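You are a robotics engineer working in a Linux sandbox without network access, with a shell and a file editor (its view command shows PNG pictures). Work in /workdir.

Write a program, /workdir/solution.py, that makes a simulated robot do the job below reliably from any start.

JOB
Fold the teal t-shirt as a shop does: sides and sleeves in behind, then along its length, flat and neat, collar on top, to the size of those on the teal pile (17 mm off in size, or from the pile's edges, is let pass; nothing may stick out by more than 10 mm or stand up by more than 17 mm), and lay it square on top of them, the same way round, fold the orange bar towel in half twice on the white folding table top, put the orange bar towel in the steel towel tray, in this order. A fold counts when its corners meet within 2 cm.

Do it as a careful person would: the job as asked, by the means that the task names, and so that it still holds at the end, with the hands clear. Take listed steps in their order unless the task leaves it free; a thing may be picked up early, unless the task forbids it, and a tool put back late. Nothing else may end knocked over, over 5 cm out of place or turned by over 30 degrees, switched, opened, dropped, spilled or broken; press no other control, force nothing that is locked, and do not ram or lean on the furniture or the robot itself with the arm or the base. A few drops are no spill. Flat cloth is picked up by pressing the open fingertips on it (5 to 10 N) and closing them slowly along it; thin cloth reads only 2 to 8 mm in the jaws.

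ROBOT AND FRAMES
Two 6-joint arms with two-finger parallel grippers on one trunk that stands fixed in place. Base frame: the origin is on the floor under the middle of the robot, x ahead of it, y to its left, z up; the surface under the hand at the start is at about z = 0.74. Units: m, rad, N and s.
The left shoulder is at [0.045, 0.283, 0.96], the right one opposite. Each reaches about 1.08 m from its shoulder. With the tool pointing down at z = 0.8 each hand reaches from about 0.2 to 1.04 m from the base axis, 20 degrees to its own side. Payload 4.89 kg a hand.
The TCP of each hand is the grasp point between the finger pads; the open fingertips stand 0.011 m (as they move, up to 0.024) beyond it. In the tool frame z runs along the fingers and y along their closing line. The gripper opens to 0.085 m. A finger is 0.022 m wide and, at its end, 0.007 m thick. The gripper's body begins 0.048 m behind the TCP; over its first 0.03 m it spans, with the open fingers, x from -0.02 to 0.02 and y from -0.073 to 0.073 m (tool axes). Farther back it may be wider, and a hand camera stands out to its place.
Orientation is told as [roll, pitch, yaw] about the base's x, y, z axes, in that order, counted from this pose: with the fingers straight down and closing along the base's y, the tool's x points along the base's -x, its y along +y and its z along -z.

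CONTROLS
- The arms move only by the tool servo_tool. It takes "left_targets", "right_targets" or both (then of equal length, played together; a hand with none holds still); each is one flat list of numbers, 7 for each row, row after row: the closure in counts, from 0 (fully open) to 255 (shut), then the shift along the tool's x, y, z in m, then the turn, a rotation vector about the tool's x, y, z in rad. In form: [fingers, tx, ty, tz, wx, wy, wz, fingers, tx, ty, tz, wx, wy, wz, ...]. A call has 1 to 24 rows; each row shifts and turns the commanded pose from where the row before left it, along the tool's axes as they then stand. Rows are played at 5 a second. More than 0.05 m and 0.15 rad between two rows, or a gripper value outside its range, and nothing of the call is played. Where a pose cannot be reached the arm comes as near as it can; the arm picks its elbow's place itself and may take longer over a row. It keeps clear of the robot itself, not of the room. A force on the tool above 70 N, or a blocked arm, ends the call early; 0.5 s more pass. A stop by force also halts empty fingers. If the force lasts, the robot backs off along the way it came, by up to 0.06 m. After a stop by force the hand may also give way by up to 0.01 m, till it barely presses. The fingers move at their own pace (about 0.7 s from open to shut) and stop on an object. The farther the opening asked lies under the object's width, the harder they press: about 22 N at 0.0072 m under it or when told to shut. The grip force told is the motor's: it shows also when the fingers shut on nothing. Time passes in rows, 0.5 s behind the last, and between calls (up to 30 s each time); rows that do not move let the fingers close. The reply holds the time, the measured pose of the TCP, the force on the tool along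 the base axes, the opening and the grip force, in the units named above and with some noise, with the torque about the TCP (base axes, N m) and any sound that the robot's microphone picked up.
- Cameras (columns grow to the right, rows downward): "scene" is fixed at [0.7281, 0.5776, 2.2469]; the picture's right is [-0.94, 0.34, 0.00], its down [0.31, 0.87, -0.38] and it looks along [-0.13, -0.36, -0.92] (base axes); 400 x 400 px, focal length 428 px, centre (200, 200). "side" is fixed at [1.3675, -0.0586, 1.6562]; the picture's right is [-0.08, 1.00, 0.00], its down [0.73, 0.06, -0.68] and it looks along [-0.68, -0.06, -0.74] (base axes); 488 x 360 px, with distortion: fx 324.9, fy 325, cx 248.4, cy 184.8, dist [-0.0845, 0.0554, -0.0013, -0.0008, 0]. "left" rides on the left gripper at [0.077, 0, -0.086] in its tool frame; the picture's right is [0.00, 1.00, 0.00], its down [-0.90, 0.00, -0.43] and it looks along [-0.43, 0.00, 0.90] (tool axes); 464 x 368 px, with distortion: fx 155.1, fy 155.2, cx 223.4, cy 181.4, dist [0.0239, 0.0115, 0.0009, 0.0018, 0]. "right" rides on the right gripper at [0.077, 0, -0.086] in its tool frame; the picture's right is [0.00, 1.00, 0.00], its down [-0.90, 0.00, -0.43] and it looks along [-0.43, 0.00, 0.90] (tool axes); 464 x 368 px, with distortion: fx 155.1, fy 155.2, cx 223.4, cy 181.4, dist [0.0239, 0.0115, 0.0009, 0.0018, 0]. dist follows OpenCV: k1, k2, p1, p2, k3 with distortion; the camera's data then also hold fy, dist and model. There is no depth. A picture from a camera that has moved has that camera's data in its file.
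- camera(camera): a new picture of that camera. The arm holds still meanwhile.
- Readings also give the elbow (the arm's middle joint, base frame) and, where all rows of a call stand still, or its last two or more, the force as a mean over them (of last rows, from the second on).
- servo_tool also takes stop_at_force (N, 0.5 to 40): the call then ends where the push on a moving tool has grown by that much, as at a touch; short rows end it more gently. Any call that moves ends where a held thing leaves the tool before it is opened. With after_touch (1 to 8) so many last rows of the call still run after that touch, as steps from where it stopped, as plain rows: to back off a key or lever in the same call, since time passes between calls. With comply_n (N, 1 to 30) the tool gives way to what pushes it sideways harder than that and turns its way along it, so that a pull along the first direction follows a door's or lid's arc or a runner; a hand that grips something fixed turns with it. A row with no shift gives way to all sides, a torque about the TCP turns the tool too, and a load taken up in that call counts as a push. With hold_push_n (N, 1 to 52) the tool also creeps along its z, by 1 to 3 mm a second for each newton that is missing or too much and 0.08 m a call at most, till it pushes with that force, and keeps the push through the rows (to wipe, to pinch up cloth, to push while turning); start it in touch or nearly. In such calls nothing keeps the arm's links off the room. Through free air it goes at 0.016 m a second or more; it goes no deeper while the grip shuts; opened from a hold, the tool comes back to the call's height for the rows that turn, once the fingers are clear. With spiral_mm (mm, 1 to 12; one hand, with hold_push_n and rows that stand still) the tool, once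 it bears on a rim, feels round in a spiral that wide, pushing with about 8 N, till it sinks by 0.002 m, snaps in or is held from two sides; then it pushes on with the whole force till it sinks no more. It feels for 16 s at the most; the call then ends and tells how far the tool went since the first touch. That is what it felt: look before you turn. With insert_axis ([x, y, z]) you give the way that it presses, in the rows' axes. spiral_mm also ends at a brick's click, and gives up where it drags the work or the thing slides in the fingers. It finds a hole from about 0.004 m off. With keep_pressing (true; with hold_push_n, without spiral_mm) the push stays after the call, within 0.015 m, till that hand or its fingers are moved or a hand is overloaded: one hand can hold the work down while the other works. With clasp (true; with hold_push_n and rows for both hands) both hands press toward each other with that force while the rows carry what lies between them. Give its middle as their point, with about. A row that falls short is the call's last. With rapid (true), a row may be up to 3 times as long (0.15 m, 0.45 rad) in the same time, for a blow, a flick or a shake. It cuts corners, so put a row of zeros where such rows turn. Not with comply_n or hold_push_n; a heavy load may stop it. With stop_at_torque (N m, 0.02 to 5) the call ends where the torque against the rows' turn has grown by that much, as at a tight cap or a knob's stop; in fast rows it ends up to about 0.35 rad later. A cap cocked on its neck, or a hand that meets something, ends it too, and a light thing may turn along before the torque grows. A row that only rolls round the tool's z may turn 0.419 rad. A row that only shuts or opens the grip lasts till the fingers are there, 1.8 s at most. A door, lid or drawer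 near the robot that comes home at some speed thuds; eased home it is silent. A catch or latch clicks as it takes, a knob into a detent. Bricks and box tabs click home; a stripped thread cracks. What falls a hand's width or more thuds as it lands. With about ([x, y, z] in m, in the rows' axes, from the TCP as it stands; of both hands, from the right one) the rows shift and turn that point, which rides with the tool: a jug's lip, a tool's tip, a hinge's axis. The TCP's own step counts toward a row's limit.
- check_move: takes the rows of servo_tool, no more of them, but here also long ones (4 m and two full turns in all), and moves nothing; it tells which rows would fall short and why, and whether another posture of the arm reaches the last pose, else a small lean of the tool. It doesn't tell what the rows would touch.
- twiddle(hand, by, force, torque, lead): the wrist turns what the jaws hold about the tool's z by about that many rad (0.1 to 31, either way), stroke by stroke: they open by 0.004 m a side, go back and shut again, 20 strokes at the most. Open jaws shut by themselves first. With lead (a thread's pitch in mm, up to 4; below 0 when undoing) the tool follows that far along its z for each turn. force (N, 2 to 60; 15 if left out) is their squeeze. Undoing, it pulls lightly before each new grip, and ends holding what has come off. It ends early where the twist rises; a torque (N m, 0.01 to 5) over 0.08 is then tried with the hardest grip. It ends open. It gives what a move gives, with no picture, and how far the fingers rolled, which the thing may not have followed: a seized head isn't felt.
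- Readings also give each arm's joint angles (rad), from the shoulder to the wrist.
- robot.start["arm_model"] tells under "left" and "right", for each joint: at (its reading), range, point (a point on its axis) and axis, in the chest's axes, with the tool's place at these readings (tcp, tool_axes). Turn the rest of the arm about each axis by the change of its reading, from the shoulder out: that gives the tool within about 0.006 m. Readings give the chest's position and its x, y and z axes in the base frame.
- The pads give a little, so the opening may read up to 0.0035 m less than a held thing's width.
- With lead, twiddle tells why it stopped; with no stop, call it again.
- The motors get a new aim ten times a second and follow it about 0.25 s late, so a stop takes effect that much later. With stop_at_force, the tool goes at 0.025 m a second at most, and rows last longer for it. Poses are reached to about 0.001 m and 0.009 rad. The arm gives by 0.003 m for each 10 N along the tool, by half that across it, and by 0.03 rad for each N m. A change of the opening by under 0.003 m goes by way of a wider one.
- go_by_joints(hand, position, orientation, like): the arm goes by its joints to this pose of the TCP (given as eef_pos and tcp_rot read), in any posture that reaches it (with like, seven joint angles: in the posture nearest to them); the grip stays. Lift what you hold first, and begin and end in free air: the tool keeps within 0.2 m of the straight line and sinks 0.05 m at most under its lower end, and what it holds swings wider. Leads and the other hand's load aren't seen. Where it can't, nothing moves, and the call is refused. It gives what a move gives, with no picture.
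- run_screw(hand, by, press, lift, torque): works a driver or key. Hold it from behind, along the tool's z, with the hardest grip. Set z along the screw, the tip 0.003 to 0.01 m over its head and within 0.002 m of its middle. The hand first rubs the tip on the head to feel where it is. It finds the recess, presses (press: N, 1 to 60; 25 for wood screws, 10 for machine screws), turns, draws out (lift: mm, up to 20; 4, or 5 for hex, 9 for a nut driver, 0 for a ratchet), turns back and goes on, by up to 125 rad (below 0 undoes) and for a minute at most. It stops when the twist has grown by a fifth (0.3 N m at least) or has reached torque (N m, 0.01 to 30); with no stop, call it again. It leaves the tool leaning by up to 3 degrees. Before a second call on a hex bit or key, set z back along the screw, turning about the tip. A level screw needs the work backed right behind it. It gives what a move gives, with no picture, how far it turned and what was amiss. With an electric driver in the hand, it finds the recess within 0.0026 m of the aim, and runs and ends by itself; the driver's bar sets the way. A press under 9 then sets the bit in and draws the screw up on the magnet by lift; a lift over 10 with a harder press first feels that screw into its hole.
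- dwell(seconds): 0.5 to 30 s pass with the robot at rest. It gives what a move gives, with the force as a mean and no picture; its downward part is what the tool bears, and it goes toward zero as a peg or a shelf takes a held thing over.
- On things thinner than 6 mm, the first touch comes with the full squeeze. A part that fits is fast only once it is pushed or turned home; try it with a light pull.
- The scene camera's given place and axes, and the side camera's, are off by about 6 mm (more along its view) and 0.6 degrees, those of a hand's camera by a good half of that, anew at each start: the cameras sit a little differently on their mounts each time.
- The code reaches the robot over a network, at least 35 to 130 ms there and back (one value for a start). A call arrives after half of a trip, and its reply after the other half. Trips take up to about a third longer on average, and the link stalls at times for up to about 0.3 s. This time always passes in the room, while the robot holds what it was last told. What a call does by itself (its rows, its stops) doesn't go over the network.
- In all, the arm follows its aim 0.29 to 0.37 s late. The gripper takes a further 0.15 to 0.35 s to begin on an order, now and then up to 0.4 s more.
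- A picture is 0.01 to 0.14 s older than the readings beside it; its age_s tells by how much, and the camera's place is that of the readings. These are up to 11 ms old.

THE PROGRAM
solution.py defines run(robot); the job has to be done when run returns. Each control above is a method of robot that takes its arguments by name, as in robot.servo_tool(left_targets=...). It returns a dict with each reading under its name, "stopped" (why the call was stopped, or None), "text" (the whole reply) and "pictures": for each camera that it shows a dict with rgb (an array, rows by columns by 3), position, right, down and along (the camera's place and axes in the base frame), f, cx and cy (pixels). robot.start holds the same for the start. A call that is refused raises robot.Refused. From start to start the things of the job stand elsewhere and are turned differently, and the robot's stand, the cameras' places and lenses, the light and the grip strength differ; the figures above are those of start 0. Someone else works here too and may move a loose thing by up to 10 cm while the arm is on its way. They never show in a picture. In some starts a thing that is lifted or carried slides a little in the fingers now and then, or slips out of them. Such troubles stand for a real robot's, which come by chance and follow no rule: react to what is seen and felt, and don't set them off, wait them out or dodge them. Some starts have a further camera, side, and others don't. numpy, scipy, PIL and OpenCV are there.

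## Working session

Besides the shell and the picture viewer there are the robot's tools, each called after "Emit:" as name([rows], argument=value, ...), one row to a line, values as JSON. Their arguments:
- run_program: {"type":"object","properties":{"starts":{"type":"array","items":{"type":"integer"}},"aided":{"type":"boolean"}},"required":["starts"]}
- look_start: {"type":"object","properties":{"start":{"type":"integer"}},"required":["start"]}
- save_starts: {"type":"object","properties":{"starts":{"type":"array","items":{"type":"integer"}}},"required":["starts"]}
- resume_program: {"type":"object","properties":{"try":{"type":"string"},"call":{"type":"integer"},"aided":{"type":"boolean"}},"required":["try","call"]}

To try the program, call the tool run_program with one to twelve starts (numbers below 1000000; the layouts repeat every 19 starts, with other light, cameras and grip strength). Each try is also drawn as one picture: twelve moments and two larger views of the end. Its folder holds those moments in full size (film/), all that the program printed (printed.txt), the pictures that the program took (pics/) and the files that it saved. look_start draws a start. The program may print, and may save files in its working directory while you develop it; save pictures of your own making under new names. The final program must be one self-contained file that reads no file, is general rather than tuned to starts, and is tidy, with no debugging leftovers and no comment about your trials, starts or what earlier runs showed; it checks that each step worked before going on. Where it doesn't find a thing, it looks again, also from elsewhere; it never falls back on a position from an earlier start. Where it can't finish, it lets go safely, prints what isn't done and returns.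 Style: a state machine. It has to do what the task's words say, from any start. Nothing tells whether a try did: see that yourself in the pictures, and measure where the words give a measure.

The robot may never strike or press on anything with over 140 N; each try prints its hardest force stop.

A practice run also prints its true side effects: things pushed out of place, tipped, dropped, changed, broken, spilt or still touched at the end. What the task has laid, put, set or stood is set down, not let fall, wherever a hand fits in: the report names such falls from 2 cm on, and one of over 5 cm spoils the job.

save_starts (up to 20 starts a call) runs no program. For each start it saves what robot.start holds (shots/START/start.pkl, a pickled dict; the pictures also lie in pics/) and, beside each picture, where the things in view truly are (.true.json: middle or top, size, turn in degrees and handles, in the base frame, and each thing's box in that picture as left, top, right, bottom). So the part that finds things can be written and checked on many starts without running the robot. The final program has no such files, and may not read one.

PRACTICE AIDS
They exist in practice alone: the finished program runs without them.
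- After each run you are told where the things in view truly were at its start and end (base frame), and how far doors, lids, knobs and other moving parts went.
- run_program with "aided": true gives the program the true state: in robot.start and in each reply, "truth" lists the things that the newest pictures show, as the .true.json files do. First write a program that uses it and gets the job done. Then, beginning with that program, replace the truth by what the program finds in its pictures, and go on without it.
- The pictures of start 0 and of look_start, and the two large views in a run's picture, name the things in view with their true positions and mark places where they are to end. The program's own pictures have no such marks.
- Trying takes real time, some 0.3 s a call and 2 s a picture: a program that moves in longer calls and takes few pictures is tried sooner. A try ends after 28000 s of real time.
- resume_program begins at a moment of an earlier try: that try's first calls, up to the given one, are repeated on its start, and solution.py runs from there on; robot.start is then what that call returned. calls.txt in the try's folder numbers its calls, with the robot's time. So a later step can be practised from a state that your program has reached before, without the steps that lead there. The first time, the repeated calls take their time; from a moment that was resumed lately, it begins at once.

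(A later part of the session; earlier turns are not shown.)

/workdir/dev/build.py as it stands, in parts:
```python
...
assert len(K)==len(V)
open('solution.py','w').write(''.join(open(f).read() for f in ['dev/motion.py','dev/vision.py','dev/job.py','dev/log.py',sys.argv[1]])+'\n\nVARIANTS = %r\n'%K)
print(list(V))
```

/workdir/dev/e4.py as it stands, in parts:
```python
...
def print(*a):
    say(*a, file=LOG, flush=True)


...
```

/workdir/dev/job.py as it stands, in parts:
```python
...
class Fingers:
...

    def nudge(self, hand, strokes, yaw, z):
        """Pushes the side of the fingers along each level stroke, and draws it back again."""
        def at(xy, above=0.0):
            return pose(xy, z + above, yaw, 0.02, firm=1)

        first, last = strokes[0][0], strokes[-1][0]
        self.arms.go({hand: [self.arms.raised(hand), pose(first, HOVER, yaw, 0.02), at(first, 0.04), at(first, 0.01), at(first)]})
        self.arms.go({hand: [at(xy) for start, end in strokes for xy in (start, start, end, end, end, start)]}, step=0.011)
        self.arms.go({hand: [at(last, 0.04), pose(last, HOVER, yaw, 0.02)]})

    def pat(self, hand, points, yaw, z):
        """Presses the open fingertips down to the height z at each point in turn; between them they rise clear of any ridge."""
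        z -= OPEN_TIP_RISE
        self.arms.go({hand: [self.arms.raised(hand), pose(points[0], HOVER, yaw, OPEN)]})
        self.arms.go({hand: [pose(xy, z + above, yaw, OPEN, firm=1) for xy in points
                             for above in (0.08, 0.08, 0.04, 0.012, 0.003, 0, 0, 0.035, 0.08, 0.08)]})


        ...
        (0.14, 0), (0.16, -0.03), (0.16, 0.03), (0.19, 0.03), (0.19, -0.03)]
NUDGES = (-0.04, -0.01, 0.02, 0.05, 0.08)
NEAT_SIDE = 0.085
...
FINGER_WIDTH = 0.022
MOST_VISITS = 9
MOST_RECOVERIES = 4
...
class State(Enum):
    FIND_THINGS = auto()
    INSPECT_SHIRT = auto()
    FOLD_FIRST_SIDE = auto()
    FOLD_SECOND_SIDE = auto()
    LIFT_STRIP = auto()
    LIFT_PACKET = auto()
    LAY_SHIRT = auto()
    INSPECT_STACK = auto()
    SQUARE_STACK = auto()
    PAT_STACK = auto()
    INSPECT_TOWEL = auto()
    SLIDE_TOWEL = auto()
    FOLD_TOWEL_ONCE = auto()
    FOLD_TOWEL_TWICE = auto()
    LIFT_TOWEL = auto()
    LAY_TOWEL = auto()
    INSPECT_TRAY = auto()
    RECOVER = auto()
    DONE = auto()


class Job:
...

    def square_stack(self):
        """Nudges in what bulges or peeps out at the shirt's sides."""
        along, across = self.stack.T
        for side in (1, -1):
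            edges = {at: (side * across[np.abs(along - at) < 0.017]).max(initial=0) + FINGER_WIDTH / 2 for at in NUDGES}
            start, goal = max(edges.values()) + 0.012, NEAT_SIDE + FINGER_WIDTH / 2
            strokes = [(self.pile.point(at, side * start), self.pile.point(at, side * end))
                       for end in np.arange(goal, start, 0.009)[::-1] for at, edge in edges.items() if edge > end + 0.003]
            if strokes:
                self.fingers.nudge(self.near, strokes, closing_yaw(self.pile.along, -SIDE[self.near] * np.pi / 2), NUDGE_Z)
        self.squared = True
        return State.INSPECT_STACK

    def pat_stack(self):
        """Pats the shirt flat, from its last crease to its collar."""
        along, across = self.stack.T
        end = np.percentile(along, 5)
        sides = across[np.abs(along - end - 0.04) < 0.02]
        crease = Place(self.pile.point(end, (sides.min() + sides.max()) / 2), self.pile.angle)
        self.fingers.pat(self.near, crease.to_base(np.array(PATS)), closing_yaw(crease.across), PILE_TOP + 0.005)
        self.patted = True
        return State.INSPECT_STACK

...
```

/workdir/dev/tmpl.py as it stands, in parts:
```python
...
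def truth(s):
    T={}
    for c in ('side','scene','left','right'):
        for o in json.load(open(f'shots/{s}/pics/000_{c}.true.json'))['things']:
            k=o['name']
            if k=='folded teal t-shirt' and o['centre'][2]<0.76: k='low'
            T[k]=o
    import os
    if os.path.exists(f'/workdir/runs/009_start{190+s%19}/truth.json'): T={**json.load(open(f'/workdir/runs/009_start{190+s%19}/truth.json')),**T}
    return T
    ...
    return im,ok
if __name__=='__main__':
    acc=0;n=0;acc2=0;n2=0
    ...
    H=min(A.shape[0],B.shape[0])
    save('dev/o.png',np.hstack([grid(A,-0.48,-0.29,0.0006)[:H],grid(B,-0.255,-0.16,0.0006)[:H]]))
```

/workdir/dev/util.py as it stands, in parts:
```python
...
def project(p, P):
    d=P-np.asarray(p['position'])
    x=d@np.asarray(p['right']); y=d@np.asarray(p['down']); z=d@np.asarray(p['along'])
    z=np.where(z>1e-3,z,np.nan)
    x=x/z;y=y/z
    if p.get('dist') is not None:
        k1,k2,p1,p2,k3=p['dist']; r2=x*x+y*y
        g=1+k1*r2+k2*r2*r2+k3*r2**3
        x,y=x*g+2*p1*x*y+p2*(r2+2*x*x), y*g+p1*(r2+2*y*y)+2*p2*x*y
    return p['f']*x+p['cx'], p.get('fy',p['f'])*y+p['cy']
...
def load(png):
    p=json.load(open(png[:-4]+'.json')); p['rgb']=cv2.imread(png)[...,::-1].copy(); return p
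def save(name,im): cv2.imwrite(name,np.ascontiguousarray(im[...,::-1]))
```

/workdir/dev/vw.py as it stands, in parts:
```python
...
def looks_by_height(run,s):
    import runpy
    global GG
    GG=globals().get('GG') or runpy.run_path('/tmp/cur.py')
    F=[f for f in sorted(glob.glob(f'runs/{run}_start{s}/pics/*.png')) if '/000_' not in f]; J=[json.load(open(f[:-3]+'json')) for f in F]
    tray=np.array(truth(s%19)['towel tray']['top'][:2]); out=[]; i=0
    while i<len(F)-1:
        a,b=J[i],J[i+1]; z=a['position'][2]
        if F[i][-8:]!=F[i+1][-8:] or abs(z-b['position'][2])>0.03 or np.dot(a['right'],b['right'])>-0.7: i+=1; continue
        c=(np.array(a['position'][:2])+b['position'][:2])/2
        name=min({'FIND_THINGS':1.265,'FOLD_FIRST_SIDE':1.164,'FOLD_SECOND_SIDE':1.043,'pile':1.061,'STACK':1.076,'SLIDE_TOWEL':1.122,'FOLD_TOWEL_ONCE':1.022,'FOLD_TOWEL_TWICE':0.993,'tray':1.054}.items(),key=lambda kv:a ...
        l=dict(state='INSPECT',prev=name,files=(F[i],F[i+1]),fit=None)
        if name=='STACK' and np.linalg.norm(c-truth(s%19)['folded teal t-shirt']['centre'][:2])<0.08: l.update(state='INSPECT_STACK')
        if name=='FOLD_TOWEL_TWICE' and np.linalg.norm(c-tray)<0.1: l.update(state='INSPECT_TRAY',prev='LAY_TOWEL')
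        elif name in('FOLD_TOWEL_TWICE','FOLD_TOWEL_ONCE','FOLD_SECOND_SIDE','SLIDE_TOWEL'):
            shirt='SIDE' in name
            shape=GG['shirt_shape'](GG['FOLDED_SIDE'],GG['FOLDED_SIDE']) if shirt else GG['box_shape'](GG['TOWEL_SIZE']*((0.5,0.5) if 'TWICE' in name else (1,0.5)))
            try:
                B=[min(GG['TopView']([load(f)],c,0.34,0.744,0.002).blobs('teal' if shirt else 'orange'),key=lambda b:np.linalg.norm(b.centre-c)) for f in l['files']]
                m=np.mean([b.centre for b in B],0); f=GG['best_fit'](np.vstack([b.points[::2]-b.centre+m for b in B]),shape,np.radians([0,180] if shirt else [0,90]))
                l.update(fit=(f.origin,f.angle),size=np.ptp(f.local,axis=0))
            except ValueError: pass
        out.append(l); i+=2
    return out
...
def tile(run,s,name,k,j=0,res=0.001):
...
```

```bash
cd /workdir; cat dev/util.py | head -40; cat > dev/hp.py <<'E'
import sys,glob,re; sys.path.insert(0,'dev')
from tmpl import *
def hang(run,s):
    F=[f for f in sorted(glob.glob(f'runs/{run}_start{s}/pics/*.png')) if '/000_' not in f]
    p=np.array(truth(s%19)['folded teal t-shirt']['centre'][:2])
    for f in F:
        j=json.load(open(f[:-3]+'json'))
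        if 1.1<j['position'][2]<1.16 and np.linalg.norm(np.array(j['position'][:2])-p)<0.3: return f
if __name__=='__main__':
    ims=[]
    for run,S in zip(sys.argv[1::2],sys.argv[2::2]):
        for s in eval(S):
            f=hang(run,s); im=np.ascontiguousarray(load(f)['rgb']); cv2.putText(im,str(s),(4,16),0,0.6,(255,0,0),2); ims.append(im); print(s,f)
    while len(ims)%4: ims.append(ims[0]*0)
    save('dev/o.png',np.vstack([np.hstack(ims[i:i+4]) for i in range(0,len(ims),4)]))
E
python dev/hp.py 023 "[1008,1015,1023,1007,1019,1011]" 025 "[31,30,36,20,24,19]"
```

```text
import numpy as np, cv2, pickle, json
def project(p, P):
    d=P-np.asarray(p['position'])
    x=d@np.asarray(p['right']); y=d@np.asarray(p['down']); z=d@np.asarray(p['along'])
    z=np.where(z>1e-3,z,np.nan)
    x=x/z;y=y/z
    if p.get('dist') is not None:
        k1,k2,p1,p2,k3=p['dist']; r2=x*x+y*y
        g=1+k1*r2+k2*r2*r2+k3*r2**3
        x,y=x*g+2*p1*x*y+p2*(r2+2*x*x), y*g+p1*(r2+2*y*y)+2*p2*x*y
    return p['f']*x+p['cx'], p.get('fy',p['f'])*y+p['cy']
def ortho(p,x0,x1,y0,y1,z=0.742,res=0.001):
    # rows: x increasing downward ; cols: y increasing to right
    xs=np.arange(x0,x1,res); ys=np.arange(y0,y1,res)
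    X,Y=np.meshgrid(xs,ys,indexing='ij')
    u,v=project(p,np.stack([X,Y,np.full_like(X,z)],-1))
    u=np.nan_to_num(u,nan=-10); v=np.nan_to_num(v,nan=-10)
    return cv2.remap(p['rgb'],(u-0.5).astype(np.float32),(v-0.5).astype(np.float32),cv2.INTER_CUBIC)
def grid(im,x0,y0,res=0.001,step=0.05):
    im=im.copy()
    H,W=im.shape[:2]
    ov=im.copy()
    for k in range(int(np.ceil(x0/step)),int((x0+H*res)/step)+1):
        r=int(round((k*step-x0)/res)); cv2.line(ov,(0,r),(W,r),(255,0,0),1); cv2.putText(im,f'{k*step:.2f}',(2,r-2),0,0.35,(255,0,0),1);cv2.putText(ov,f'{k*step:.2f}',(2,r-2),0,0.35,(255,0,0),1)
    for k in range(int(np.ceil(y0/step)),int((y0+W*res)/step)+1):
        c=int(round((k*step-y0)/res)); cv2.line(ov,(c,0),(c,H),(255,0,0),1); cv2.putText(im,f'{k*step:.2f}',(c+2,10),0,0.35,(255,0,0),1);cv2.putText(ov,f'{k*step:.2f}',(c+2,10),0,0.35,(255,0,0),1)
    return cv2.addWeighted(im,0.75,ov,0.25,0)
def load(png):
    p=json.load(open(png[:-4]+'.json')); p['rgb']=cv2.imread(png)[...,::-1].copy(); return p
def save(name,im): cv2.imwrite(name,np.ascontiguousarray(im[...,::-1]))
1008 runs/023_start1008/pics/084_right.png
1015 runs/023_start1015/pics/080_left.png
1023 runs/023_start1023/pics/082_left.png
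1007 runs/023_start1007/pics/078_left.png
1019 runs/023_start1019/pics/077_left.png
1011 runs/023_start1011/pics/075_left.png
31 runs/025_start31/pics/080_left.png
30 runs/025_start30/pics/082_left.png
36 runs/025_start36/pics/079_left.png
20 runs/025_start20/pics/079_right.png
24 runs/025_start24/pics/078_right.png
19 runs/025_start19/pics/080_left.png
```

View /workdir/dev/o.png

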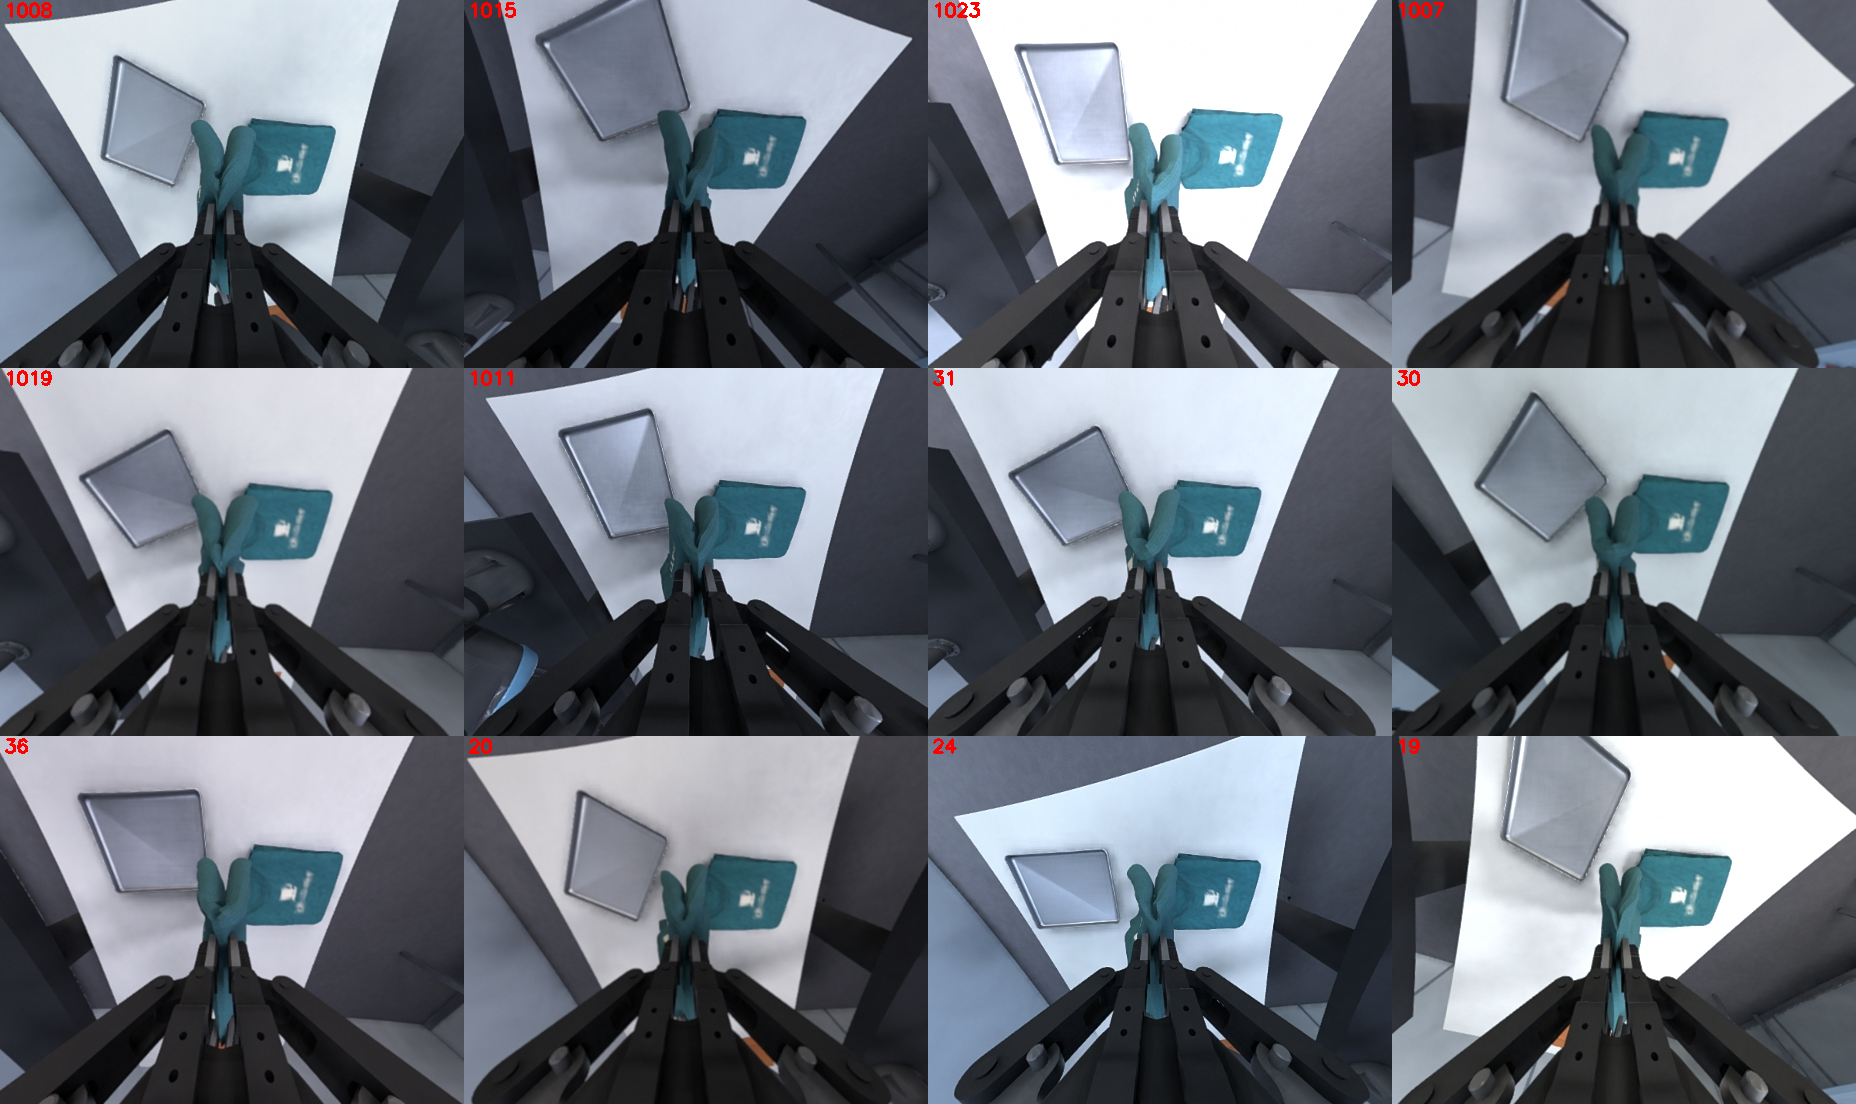

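```bash
cd /workdir; cat dev/vision.py; cat dev/mock.py dev/dry.py dev/dryall.sh
```

```text
FLAT_SIDE = [(0, 0.1665), (0.261, 0.1665), (0.247, 0.202), (0.338, 0.259), (0.403, 0.148)]
FOLDED_SIDE = [(0, 0.085), (0.428, 0.085)]
NECK = [(0.436, 0.068), (0.448, 0.055), (0.436, 0.03), (0.432, 0)]
PILE_SHAPE = np.array([(-0.103, -0.079), (-0.086, -0.086), (0.069, -0.091), (0.087, -0.087), (0.107, -0.045), (0.096, 0),
                       (0.107, 0.052), (0.088, 0.089), (0.072, 0.092), (-0.087, 0.084), (-0.104, 0.076), (-0.11, 0)])
PILE_SIZE = np.array([0.229, 0.189])
PILE_TOP = 0.782
TOWEL_SIZE = np.array([0.336, 0.258])
TRAY_RIM = np.array([0.223, 0.183])
RIM_TOP = 0.76
FINGER_ROW = 203
LETTER_STROKE = 0.006


def turning(angle):
    return np.array([direction(angle), leftward(direction(angle))]).T


def box_shape(size, middle=(0, 0)):
    return np.array([(1, -1), (1, 1), (-1, 1), (-1, -1)]) * size / 2 + middle


def shirt_shape(left, right):
    """The shirt's outline from the hem's middle, x toward the collar, given its left and right sides."""
    return np.vstack([np.array(right + NECK[:-1]) * (1, -1), (left + NECK)[::-1]])


def border_shapes(size, width):
    """Four bands along the sides of a box."""
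    return [box_shape(size + (width - size) * axis, sign * size / 2 * axis) for axis in np.eye(2) for sign in (1, -1)]


def project(picture, points):
    d = points - np.asarray(picture["position"])
    depth = np.maximum(d @ np.asarray(picture["along"]), 1e-3)
    x, y = d @ np.asarray(picture["right"]) / depth, d @ np.asarray(picture["down"]) / depth
    k1, k2, p1, p2, k3 = picture["dist"] if picture.get("dist") is not None else np.zeros(5)
    r2 = np.minimum(x * x + y * y, 9.0)
    gain = 1 + r2 * (k1 + r2 * (k2 + r2 * k3))
    x, y = x * gain + 2 * p1 * x * y + p2 * (r2 + 2 * x * x), y * gain + p1 * (r2 + 2 * y * y) + 2 * p2 * x * y
    return picture["f"] * x + picture["cx"] - 0.5, picture.get("fy", picture["f"]) * y + picture["cy"] - 0.5


class Place:
    """A point and a heading on the table."""

    def __init__(self, origin, angle):
        self.origin, self.angle = np.asarray(origin, float), angle
        self.along, self.across = turning(angle).T

    def point(self, along, across):
        return self.origin + along * self.along + across * self.across

    def to_base(self, points):
        return self.origin + points @ turning(self.angle).T

    def to_local(self, points):
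        return (points - self.origin) @ turning(self.angle)

    def headings(self, step):
        """Headings round its own, so many degrees apart."""
        return self.angle + np.radians(np.arange(-30, 31, step))

    def halfway(self, place):
        return Place((self.origin + place.origin) / 2, heading(self.along + place.along))

    def agrees(self, place, within):
        return np.linalg.norm(self.origin - place.origin) < within and abs(wrap(self.angle - place.angle)) < 0.15


class Blob:
    """The outline of a patch of colour in the base frame; its edge is the part that the view does not cut off."""

    def __init__(self, points, in_view=slice(None)):
        moments = cv2.moments(points.astype(np.float32))
        self.points, self.edge, self.area = points, points[in_view], moments["m00"]
        self.whole = len(self.edge) == len(points)
        self.centre = np.array([moments["m10"], moments["m01"]]) / moments["m00"]


def largest(blobs):
    return max(blobs, key=lambda blob: blob.area)


class TopView:
    """Hand pictures redrawn on a level plane, each point from the nearest camera, balanced so that the table is white."""

    def __init__(self, pictures, centre, half, z, pixel=0.001, blind=0):
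        self.corner, self.pixel = np.asarray(centre) - half, pixel
        xs, ys = (np.arange(0, 2 * h, pixel) for h in np.broadcast_to(half, 2))
        grid = np.stack(np.broadcast_arrays(xs[None] + self.corner[0], ys[:, None] + self.corner[1], z), -1)
        self.rgb, nearest = np.zeros(grid.shape, np.float32), np.full(grid.shape[:2], np.inf)
        for picture in pictures:
            u, v = (np.clip(c, -9, 9999).astype(np.float32) for c in project(picture, grid))
            seen = (u > 1) & (u < picture["rgb"].shape[1] - 2) & (v > 1) & (v < FINGER_ROW)
            seen &= np.abs(u - picture["cx"]) >= blind
            rgb = cv2.remap(np.ascontiguousarray(picture["rgb"]), u, v, cv2.INTER_CUBIC).astype(np.float32)
            sample = picture["rgb"][::4, ::4].reshape(-1, 3)
            darkest = sample.min(1)
            white = np.median(sample[darkest >= np.percentile(darkest, 85)], axis=0)
            distance = np.where(seen, np.linalg.norm(grid - picture["position"], axis=-1), np.inf)
            self.rgb[distance < nearest] = rgb[distance < nearest] / np.maximum(white, 1)
            nearest = np.minimum(nearest, distance)
        self.seen = np.isfinite(nearest)

    def area_of(self, polygon):
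        corners = np.round((polygon - self.corner) / self.pixel).astype(np.int32)
        return cv2.fillPoly(np.zeros(self.seen.shape, np.uint8), [corners], 1) > 0

    def mask(self, colour):
        red, green, blue = np.moveaxis(self.rgb, -1, 0)
        more, less = (green, red) if colour == "teal" else (red, blue)
        tint = cv2.GaussianBlur((more - less) / (more + less + 0.08), (0, 0), 0.001 / self.pixel)
        strong = tint[tint > 0.17]
        if strong.size * self.pixel ** 2 < 0.002:
            return np.zeros(tint.shape, np.uint8)
        mask = (tint > (0.32 if colour == "teal" else 0.4) * np.median(strong)).astype(np.uint8)
        mask = cv2.morphologyEx(mask, cv2.MORPH_CLOSE, np.ones((int(LETTER_STROKE / self.pixel) | 1,) * 2, np.uint8))
        return cv2.morphologyEx(mask, cv2.MORPH_OPEN, np.ones((3, 3), np.uint8))

    def blobs(self, colour, apart=None, within=None):
        """The patches of a colour that lie outside one polygon and inside another."""
        mask = self.mask(colour)
        if apart is not None:
            mask[self.area_of(apart)] = 0
        if within is not None:
            mask[~self.area_of(within)] = 0
        contours = cv2.findContours(mask, cv2.RETR_EXTERNAL, cv2.CHAIN_APPROX_NONE)[0]
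        inside = cv2.erode(np.pad(self.seen[1:-1, 1:-1], 1).astype(np.uint8), np.ones((5, 5), np.uint8))
        return [Blob(self.corner + self.pixel * c[:, 0], inside[c[:, 0, 1], c[:, 0, 0]] > 0)
                for c in contours if cv2.contourArea(c) * self.pixel ** 2 > 0.003]

    def search(self, layers, angles):
        """Where polygons, moved and turned together, cover the most of their fields; and how well, from 0 to 1."""
        reach = int(max(np.linalg.norm(polygon, axis=1).max() for _, polygon in layers) / self.pixel) + 2
        best, place = 0.0, None
        for angle in angles:
            score = 0
            for field, polygon in layers:
                corners = np.round(16 * (polygon @ turning(angle).T / self.pixel + reach)).astype(np.int32)
                stencil = cv2.fillPoly(np.zeros((2 * reach + 1,) * 2, np.float32), [corners], 1, shift=4)
                cover = cv2.filter2D(field.astype(np.float32), -1, stencil / stencil.sum(), borderType=cv2.BORDER_CONSTANT)
                score = score + np.log(np.maximum(cover, 0.02)) / len(layers)
            _, peak, _, at = cv2.minMaxLoc(score)
            if np.exp(peak) > best:
                best, place = np.exp(peak), Place(self.corner + self.pixel * np.array(at), angle)
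        return place, best

    def find_pile(self, angles):
        """A teal box of the pile's size with a clear border; its heading is known but for a half turn."""
        teal = self.mask("teal")
        layers = [(teal, band) for band in border_shapes(PILE_SIZE - 0.045, 0.016)]
        layers += [(1 - teal, band) for band in border_shapes(PILE_SIZE + 0.008, 0.016)]
        place, score = self.search(layers, angles)
        return place if score > 0.7 else None

    def fit_pile(self, angles):
        """The pile's top shirt, heading toward its collar."""
        box = self.find_pile(angles)
        blobs = self.blobs("teal", within=box.to_base(box_shape(PILE_SIZE + 0.025))) if box else []
        if not blobs:
            return None
        blob = largest(blobs)
        points = blob.centre + (blob.points - blob.centre) * np.sqrt(Blob(PILE_SHAPE).area / blob.area)
        return best_fit(points, PILE_SHAPE, (box.angle, box.angle + np.pi))

    def find_tray(self, angles):
        """The dark line of the tray's rim."""
        cloth = cv2.dilate(self.mask("teal") | self.mask("orange"), np.ones((3, 3), np.uint8))
        grey = np.where(self.seen, self.rgb.mean(-1), 0).astype(np.float32)
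        dark = cv2.morphologyEx(grey, cv2.MORPH_BLACKHAT, np.ones((int(0.026 / self.pixel) | 1,) * 2, np.uint8))
        dark = np.minimum(dark / 0.35, 1) * (1 - cloth) * self.seen
        place, score = self.search([(dark, band) for band in border_shapes(TRAY_RIM, 0.009)], angles)
        return place if score > 0.12 else None


class Fit(Place):
    """The place and heading at which a shape best matches outline points."""

    def __init__(self, points, shape, angle, origin=None):
        sides = list(zip(shape, np.roll(shape, -1, 0)))
        runs = [np.linspace(a, b, int(np.linalg.norm(b - a) / 0.001) + 2) for a, b in sides]
        normals = np.vstack([np.tile(-leftward(unit(b - a)), (len(run), 1)) for (a, b), run in zip(sides, runs)])
        tree = cKDTree(np.vstack(runs))
        super().__init__(points.mean(0) - turning(angle) @ tree.data.mean(0) if origin is None else origin, angle)
        for _ in range(25):
            self.local = self.to_local(points)
            distance, nearest = tree.query(self.local)
            normal = normals[nearest]
            miss = ((self.local - tree.data[nearest]) * normal).sum(1)
            weight = 1 / np.hypot(1, distance / 0.006)
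            slopes = np.column_stack([normal, self.local[:, 0] * normal[:, 1] - self.local[:, 1] * normal[:, 0]])
            step = np.linalg.lstsq(slopes * weight[:, None], miss * weight, rcond=None)[0]
            super().__init__(self.to_base(step[:2]), self.angle + step[2])
        self.error, self.typical = distance.mean(), np.median(distance)

    def edge(self, axis, near, span):
        """The line through the outline where its coordinate axis is about near, over a span of the other one."""
        value, run = self.local[:, axis], self.local[:, 1 - axis]
        chosen = (np.abs(value - near) < 0.04) & (run > min(span)) & (run < max(span))
        if chosen.sum() < 10:
            raise Trouble("an edge is not where it should be")
        return np.poly1d(np.polyfit(run[chosen], value[chosen], 1))


def best_fit(points, shape, angles):
    return min((Fit(points, shape, angle) for angle in angles), key=lambda fit: fit.error)
"""kinematic mock: flat drawing of things, no cloth physics; checks rows and code paths"""
import sys,pickle,json,runpy,time; sys.path.insert(0,'dev')
import numpy as np, cv2
from scipy.spatial.transform import Rotation as Rot
import motion as M
class Refused(Exception): pass
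class Mock:
    Refused=Refused
    def __init__(s,n):
        s.start=pickle.load(open(f'shots/{n}/start.pkl','rb'))
        from tmpl import truth
        s.T=truth(n); s.start['truth']=list(s.T.values()); s.t=0
        s.p={h:np.array(s.start[h+'_eef_pos']) for h in M.HANDS}; s.R={h:M.TOOL_DOWN.copy() for h in M.HANDS}; s.g={h:0 for h in M.HANDS}; s.calls=0
    def reply(s):
        r=dict(time=s.t,stopped=None,text='',pictures={},truth=[])
        for h in M.HANDS:
            r[h+'_eef_pos']=s.p[h].tolist(); r[h+'_tcp_rot']=Rot.from_matrix(s.R[h]@M.TOOL_DOWN).as_euler('xyz').tolist()
            r[h+'_grip_width']=max(0.005,0.085*(1-s.g[h]/255)); r[h+'_grip_force']=0; r[h+'_wrist_force']=[0,0,0]
        return r
    def servo_tool(s,left_targets=None,right_targets=None,**o):
        rows={h:np.reshape(v,(-1,7)) for h,v in zip(M.HANDS,(left_targets,right_targets)) if v is not None}
        n=len(next(iter(rows.values()))); assert 1<=n<=24 and all(len(v)==n for v in rows.values())
        for i in range(n):
            for h,v in rows.items():
                r=v[i]
                if np.linalg.norm(r[1:4])>0.05 or np.linalg.norm(r[4:])>0.15: raise Refused(f'row {i} {r}')
                s.p[h]=s.p[h]+s.R[h]@r[1:4]; s.R[h]=s.R[h]@Rot.from_rotvec(r[4:]).as_matrix(); s.g[h]=r[0]
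            P={h:M.posture(h,(s.p[h]+M.TIP*s.R[h][:,2])[None],s.R[h][None]) for h in M.HANDS}
            g=M.gaps(P['left'][0],P['right'][0]).min()
            if g<0.033 or min(P[h][1][0] for h in M.HANDS)<0.006: s.tight=getattr(s,'tight',0)+1; s.tight<3 and print('MOCK tight',s.calls,g,[P[h][1] for h in M.HANDS])
        s.t+=0.2*n+0.5; s.calls+=1
        return s.reply()
    def dwell(s,seconds): s.t+=seconds; return s.reply()
    def camera(s,camera):
        r=s.reply(); r['pictures'][camera]=s.start['pictures'].get(camera); return r
"""dry run with drawn cameras and scripted cloth"""
import sys; sys.path.insert(0,'dev')
import mock; from mock import *
G=runpy.run_path('solution.py'); G=G['run'].__globals__
P=G['Place']; ss=G['shirt_shape']; bs=G['box_shape']; F,D=G['FLAT_SIDE'],G['FOLDED_SIDE']
class Mock(mock.Mock):
    def __init__(s,n):
        super().__init__(n); import tmpl; T={**tmpl.truth(n%19),**s.T}
        C=np.array(T['teal t-shirt']['corners'])[:,:2]; hem=C[2:].mean(0)
        s.shirt=P(hem,M.heading(C[:2].mean(0)-hem)); s.shape=ss(F,F); s.z=0.742
        o=T['folded teal t-shirt']; s.pile=P(o['centre'][:2],np.radians(o['yaw']+90))
        o=T['towel tray']; s.tray=P(o['top'][:2],np.radians(o['yaw']))
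        s.towel=P(T['orange bar towel']['centre'][:2],0.1); s.tsize=G['TOWEL_SIZE'].copy()
        s.sg=-np.sign(s.shirt.across@(s.pile.origin-hem))
    def hook(s,name,job):
        if name=='FOLD_FIRST_SIDE': s.shirt=P(s.shirt.point(0,0.03*s.sg),s.shirt.angle); s.shape=ss(*[D,F][::int(s.sg)])
        if name=='FOLD_SECOND_SIDE': s.shape=ss(D,D)
        if name=='LIFT_STRIP': s.shirt=P((5,5),0)
        if name=='LAY_SHIRT': s.shirt=s.pile; s.shape=G['PILE_SHAPE']*1.04; s.z=0.795
        if name=='SLIDE_TOWEL': s.towel=P(job.look_at,0.15)
        if name=='FOLD_TOWEL_ONCE': s.towel=P(job.look_at,0.15); s.tsize[1]/=2
        if name=='FOLD_TOWEL_TWICE': s.towel=P(job.look_at,0.15); s.tsize[0]/=2
        if name=='LIFT_TOWEL': s.towel=P((5,5),0)
        if name=='LAY_TOWEL': s.towel=s.tray
    def camera(s,camera):
        r=s.reply(); p=dict(s.start['pictures'][camera]); R=s.R[camera]
        p.update(position=s.p[camera]+R@(0.077,0,-0.086),right=R[:,1],down=R@(-0.903,0,-0.43),along=R@(-0.43,0,0.903),dist=None)
        im=np.full((368,464,3),205,np.uint8)
        def px(poly,z):
            u,v=G['project'](p,np.column_stack([poly,np.full(len(poly),z)])); return [np.round(np.clip(np.stack([u,v],1),-3000,3000)*16).astype(np.int32)]
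        def dense(poly): return np.vstack([np.linspace(a,b,12) for a,b in zip(poly,np.roll(poly,-1,0))])
        def fill(poly,z,c):
            if np.linalg.norm(poly.mean(0)-p['position'][:2])<2.2*(p['position'][2]-z): cv2.fillPoly(im,px(dense(poly),z),c,cv2.LINE_AA,4)
        fill(s.tray.to_base(bs(G['TRAY_RIM']+0.01)),0.755,(60,60,65)); fill(s.tray.to_base(bs(G['TRAY_RIM']-0.01)),0.755,(170,170,180))
        fill(s.pile.to_base(G['PILE_SHAPE']),0.772,(35,95,110)); fill(s.shirt.to_base(s.shape),s.z,(50,115,130)); fill(s.towel.to_base(bs(s.tsize)),0.743,(190,110,60))
        p['rgb']=im; r['pictures'][camera]=p; s.t+=0.3
        return r
    def reply(s):
        r=super().reply()
        for h in M.HANDS: r[h+'_grip_force']=22; r[h+'_grip_width']=max(0.0048,0.085*(1-s.g[h]/255))
        return r
if __name__=='__main__':
  for n in eval(sys.argv[1]):
    m=Mock(n); t=time.process_time(); G['run'](m); print('START',n,'calls',m.calls,'sim %.0f cpu %.0f'%(m.t,time.process_time()-t))
#!/bin/bash
# dry-runs solution.py for two lists of starts in parallel
for k in 0 1; do (d=/tmp/dry$k; mkdir -p $d; cd $d; ln -sfn /workdir/dev dev; ln -sfn /workdir/shots shots; cp /workdir/solution.py .; OMP_NUM_THREADS=1 OPENBLAS_NUM_THREADS=1 python dev/dry.py "($1)[$k::2]" > out.txt 2>&1) & done; wait; cat /tmp/dry0/out.txt /tmp/dry1/out.txt
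```

```bash
cd /workdir; python - <<'E'
import sys; sys.path.insert(0,'dev')
from vw import *
ims=[]
for run,s,k in (('025',31,0),('025',20,0),('025',22,0),('025',27,0),('023',1019,-1),('023',1011,-1),('023',1014,-1),('023',1018,-1)):
    col=[]
    for j in (0,1):
        im=tile(run,s,'INSPECT_STACK',k,j,0.0004); im=im[40:480,440:]; im=np.ascontiguousarray((255*(im/255.)**0.6).astype(np.uint8)); cv2.putText(im,str(s),(4,16),0,0.6,(255,0,0),2); col.append(im)
    ims.append(np.vstack(col))
save('dev/o.png',np.hstack(ims))
E
ls runs/025_start31/pics | sed -n 18,60p | tr '\n' ' '; grep nudgepic runs/025_start31/log.txt
```

```text
011_left.png 014_left.json 014_left.png 018_left.json 018_left.png 019_right.json 019_right.png 035_left.json 035_left.png 038_left.json 038_left.png 042_left.json 042_left.png 043_right.json 043_right.png 057_right.json 057_right.png 060_right.json 060_right.png 064_left.json 064_left.png 066_left.json 066_left.png 070_left.json 070_left.png 071_right.json 071_right.png 080_left.json 080_left.png 088_left.json 088_left.png 090_left.json 090_left.png 105_left.json 105_left.png 108_left.json 108_left.png 111_left.json 111_left.png 114_left.json 114_left.png 116_left.json 116_left.png    nudgepic 23 [0.7469, 0.5228, 0.8031] [-0.3, -0.1, 0.8] None
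   nudgepic 24 [0.6864, 0.5042, 0.8036] [-0.9, 0.1, -0.6] None
   nudgepic 25 [0.7591, 0.5213, 0.8036] [-0.3, -0.3, -0.4] None
   nudgepic 26 [0.6976, 0.5249, 0.8049] [-0.2, -0.5, -0.2] None
   nudgepic 27 [0.6584, 0.5258, 0.8038] [0.7, 0.2, -0.7] None
```

View /workdir/dev/o.png

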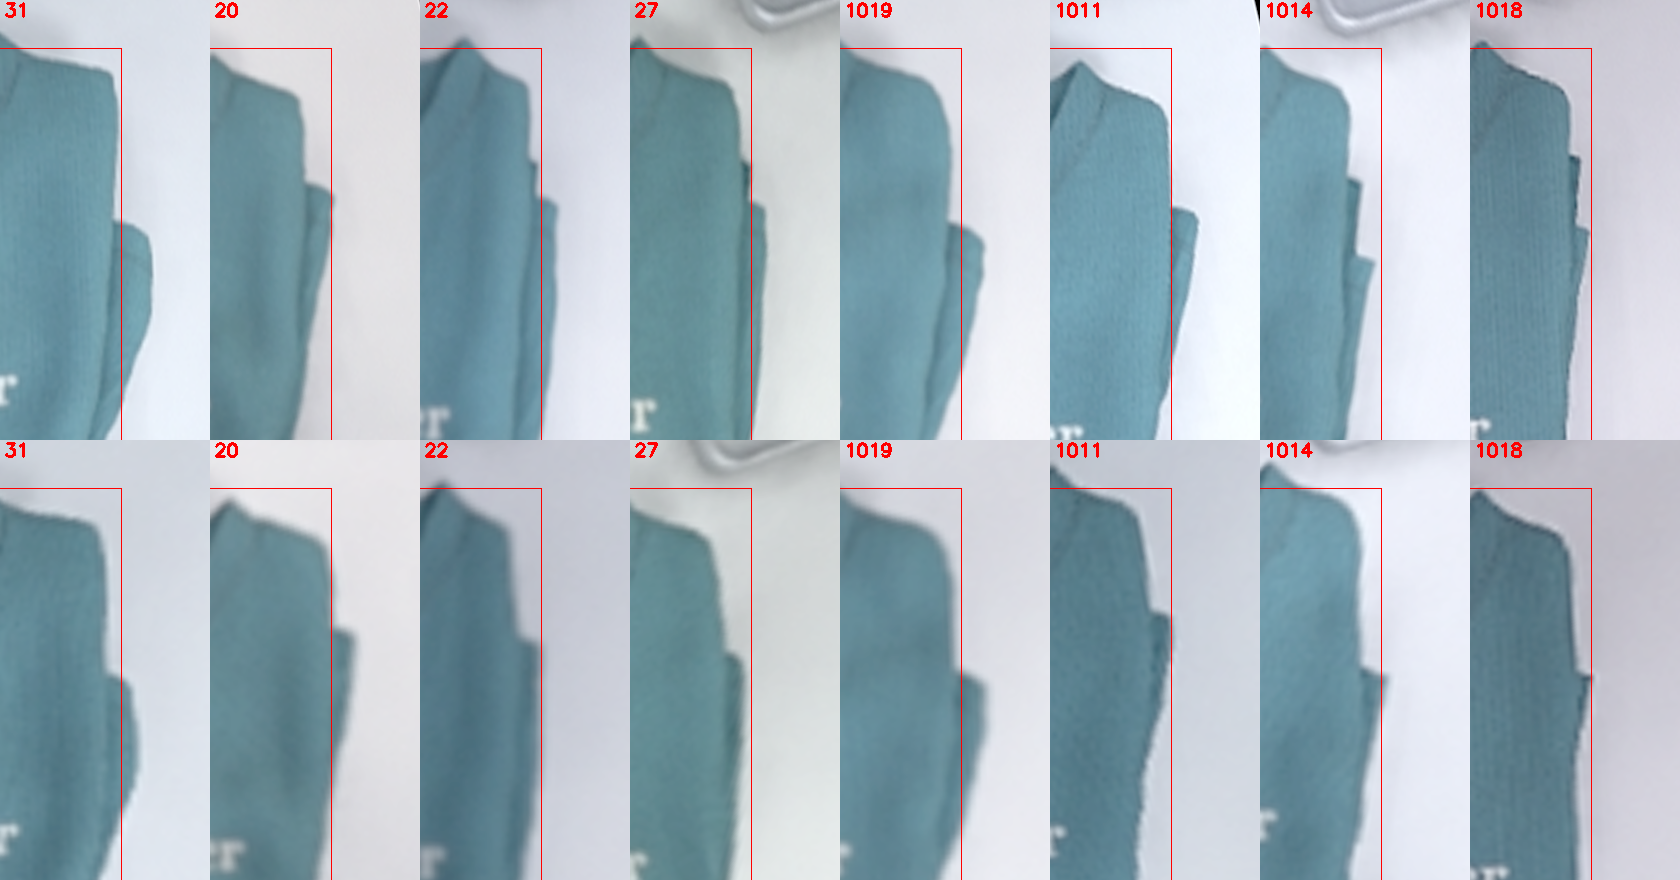

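```bash
cd /workdir; cp dev/job.py dev/job_v5.py; python - <<'E'
import re
s=open('dev/job.py').read(); v4=open('dev/job_v4.py').read()
def cut(s,a,b):
    i=s.index(a); j=s.index(b,i); return s[:i]+s[j:]
s=cut(s,'    def nudge(self','    def pat(self')
s=cut(s,'NUDGES =','MOST_VISITS')
s=cut(s,'    def square_stack(self','    def pat_stack(self')
s=s.replace('    SQUARE_STACK = auto()\n','')
open('dev/job.py','w').write(s)
E
diff dev/job_v4.py dev/job.py; for r in 016 017 020 025; do for d in runs/${r}_start*; do s=${d##*start}; echo "L$((s%19)) $(grep -h 'slope' $d/log.txt | tail -1)"; done; done | sort -V | uniq
```

```text
196,197c196,197
<     def share_out(self, points, way, path):
<         """Gives each hand the point that suits the two arms best, and from there the path of (shift along way, height)."""
---
>     def share_out(self, points, way, paths):
>         """Gives each hand the point that suits the two arms best, and from there that point's path."""
201c201
<             goals = along_path(spots, way, path)
---
>             goals = {hand: along_path(spots, way, path)[hand] for hand, path in zip(hands, paths)}
209c209
<         """Presses the open fingertips down to the height z at each point in turn."""
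---
>         """Presses the open fingertips down to the height z at each point in turn; between them they rise clear of any ridge."""
213c213
<                              for above in (0.045, 0.045, 0.012, 0.003, 0, 0, 0.045)]})
---
>                              for above in (0.08, 0.08, 0.04, 0.012, 0.003, 0, 0, 0.035, 0.08, 0.08)]})
219c219
< STRIP_WIDTH = 0.165
---
> STRIP_WIDTHS = (0.165, 0.165)
223a224
> SHOULDER_TURN = 0.45
274c275
<         grip = Place(foot - short * unit(foot - self.pile.origin), self.pile.angle + PRE_TURN * short * across)
---
>         grip = Place(foot - short * unit(foot - self.pile.origin), self.pile.angle + (PRE_TURN * short - SHOULDER_TURN) * across)
316c317
<         self.shirt_laid = self.patted = self.towel_laid = False
---
>         self.shirt_laid = self.patted = self.towel_begun = self.towel_laid = False
319d319
<         self.towel_begun = False
391c391
<     def fold_under(self, points, way, path, bite):
---
>     def fold_under(self, points, way, paths, bite):
394c394
<         spots, goals = self.fingers.share_out(points, way, path)
---
>         spots, goals = self.fingers.share_out(points, way, paths)
405c405
<         self.fold_under(points, side * self.shirt.across, path, SIDE_BITE)
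---
>         self.fold_under(points, side * self.shirt.across, [path] * 2, SIDE_BITE)
409c409
<         """Swings the second crease up about the first one, which stays where it is."""
---
>         """Swings the second crease up about the first one; the hem end comes out narrower, so that it hides under the chest."""
412,415c412,415
<         points = [self.shirt.point(along, edge(along) - side * STRIP_WIDTH) for along in SIDE_GRIPS]
<         path = [(STRIP_WIDTH - ridge) * direction(angle) - (STRIP_WIDTH, 0) for angle in np.radians([22, 45, 68, 90])]
<         path += [(-ridge - 0.02, 0.033), (-ridge + 0.002, 0.03)]
<         self.fold_under(points, -side * self.shirt.across, path, SIDE_BITE)
---
>         points = [self.shirt.point(along, edge(along) - side * width) for along, width in zip(SIDE_GRIPS, STRIP_WIDTHS)]
>         paths = [[(width - ridge) * direction(angle) - (width, 0) for angle in np.radians([22, 45, 68, 90])]
>                  + [(-ridge - 0.02, 0.033), (-ridge + 0.002, 0.03)] for width in STRIP_WIDTHS]
>         self.fold_under(points, -side * self.shirt.across, paths, SIDE_BITE)
526c526
<         self.fold_under([self.towel.point(along, 0) for along in (-0.145, 0.145)], way, path, TOWEL_BITE)
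---
>         self.fold_under([self.towel.point(along, 0) for along in (-0.145, 0.145)], way, [path] * 2, TOWEL_BITE)
L0    slope early 0.05 short 0.00
L0    slope early 0.06 short 0.00
L0    slope early 0.08 short 0.00
L1    slope early 0.00 short 0.00
L2    slope early 0.03 short 0.00
L3    slope early 0.06 short 0.00
L3    slope early 0.08 short 0.01
L4    slope early 0.00 short 0.00
L5    slope early 0.00 short 0.00
L6    slope early 0.03 short 0.00
L6    slope early 0.06 short 0.00
L7    slope early 0.00 short 0.00
L8    slope early 0.01 short 0.00
L8    slope early 0.04 short 0.00
L9    slope early 0.06 short 0.00
L9    slope early 0.08 short 0.01
L10    slope early 0.00 short 0.00
L11    slope early 0.00 short 0.00
L12    slope early 0.00 short 0.00
L12    slope early 0.01 short 0.00
L13    slope early 0.08 short 0.03
L13    slope early 0.08 short 0.05
L14    slope early 0.04 short 0.00
L14    slope early 0.07 short 0.00
L15    slope early 0.02 short 0.00
L15    slope early 0.05 short 0.00
L16    slope early 0.08 short 0.03
L17    slope early 0.00 short 0.00
L18    slope early 0.01 short 0.00
L18    slope early 0.03 short 0.00
```

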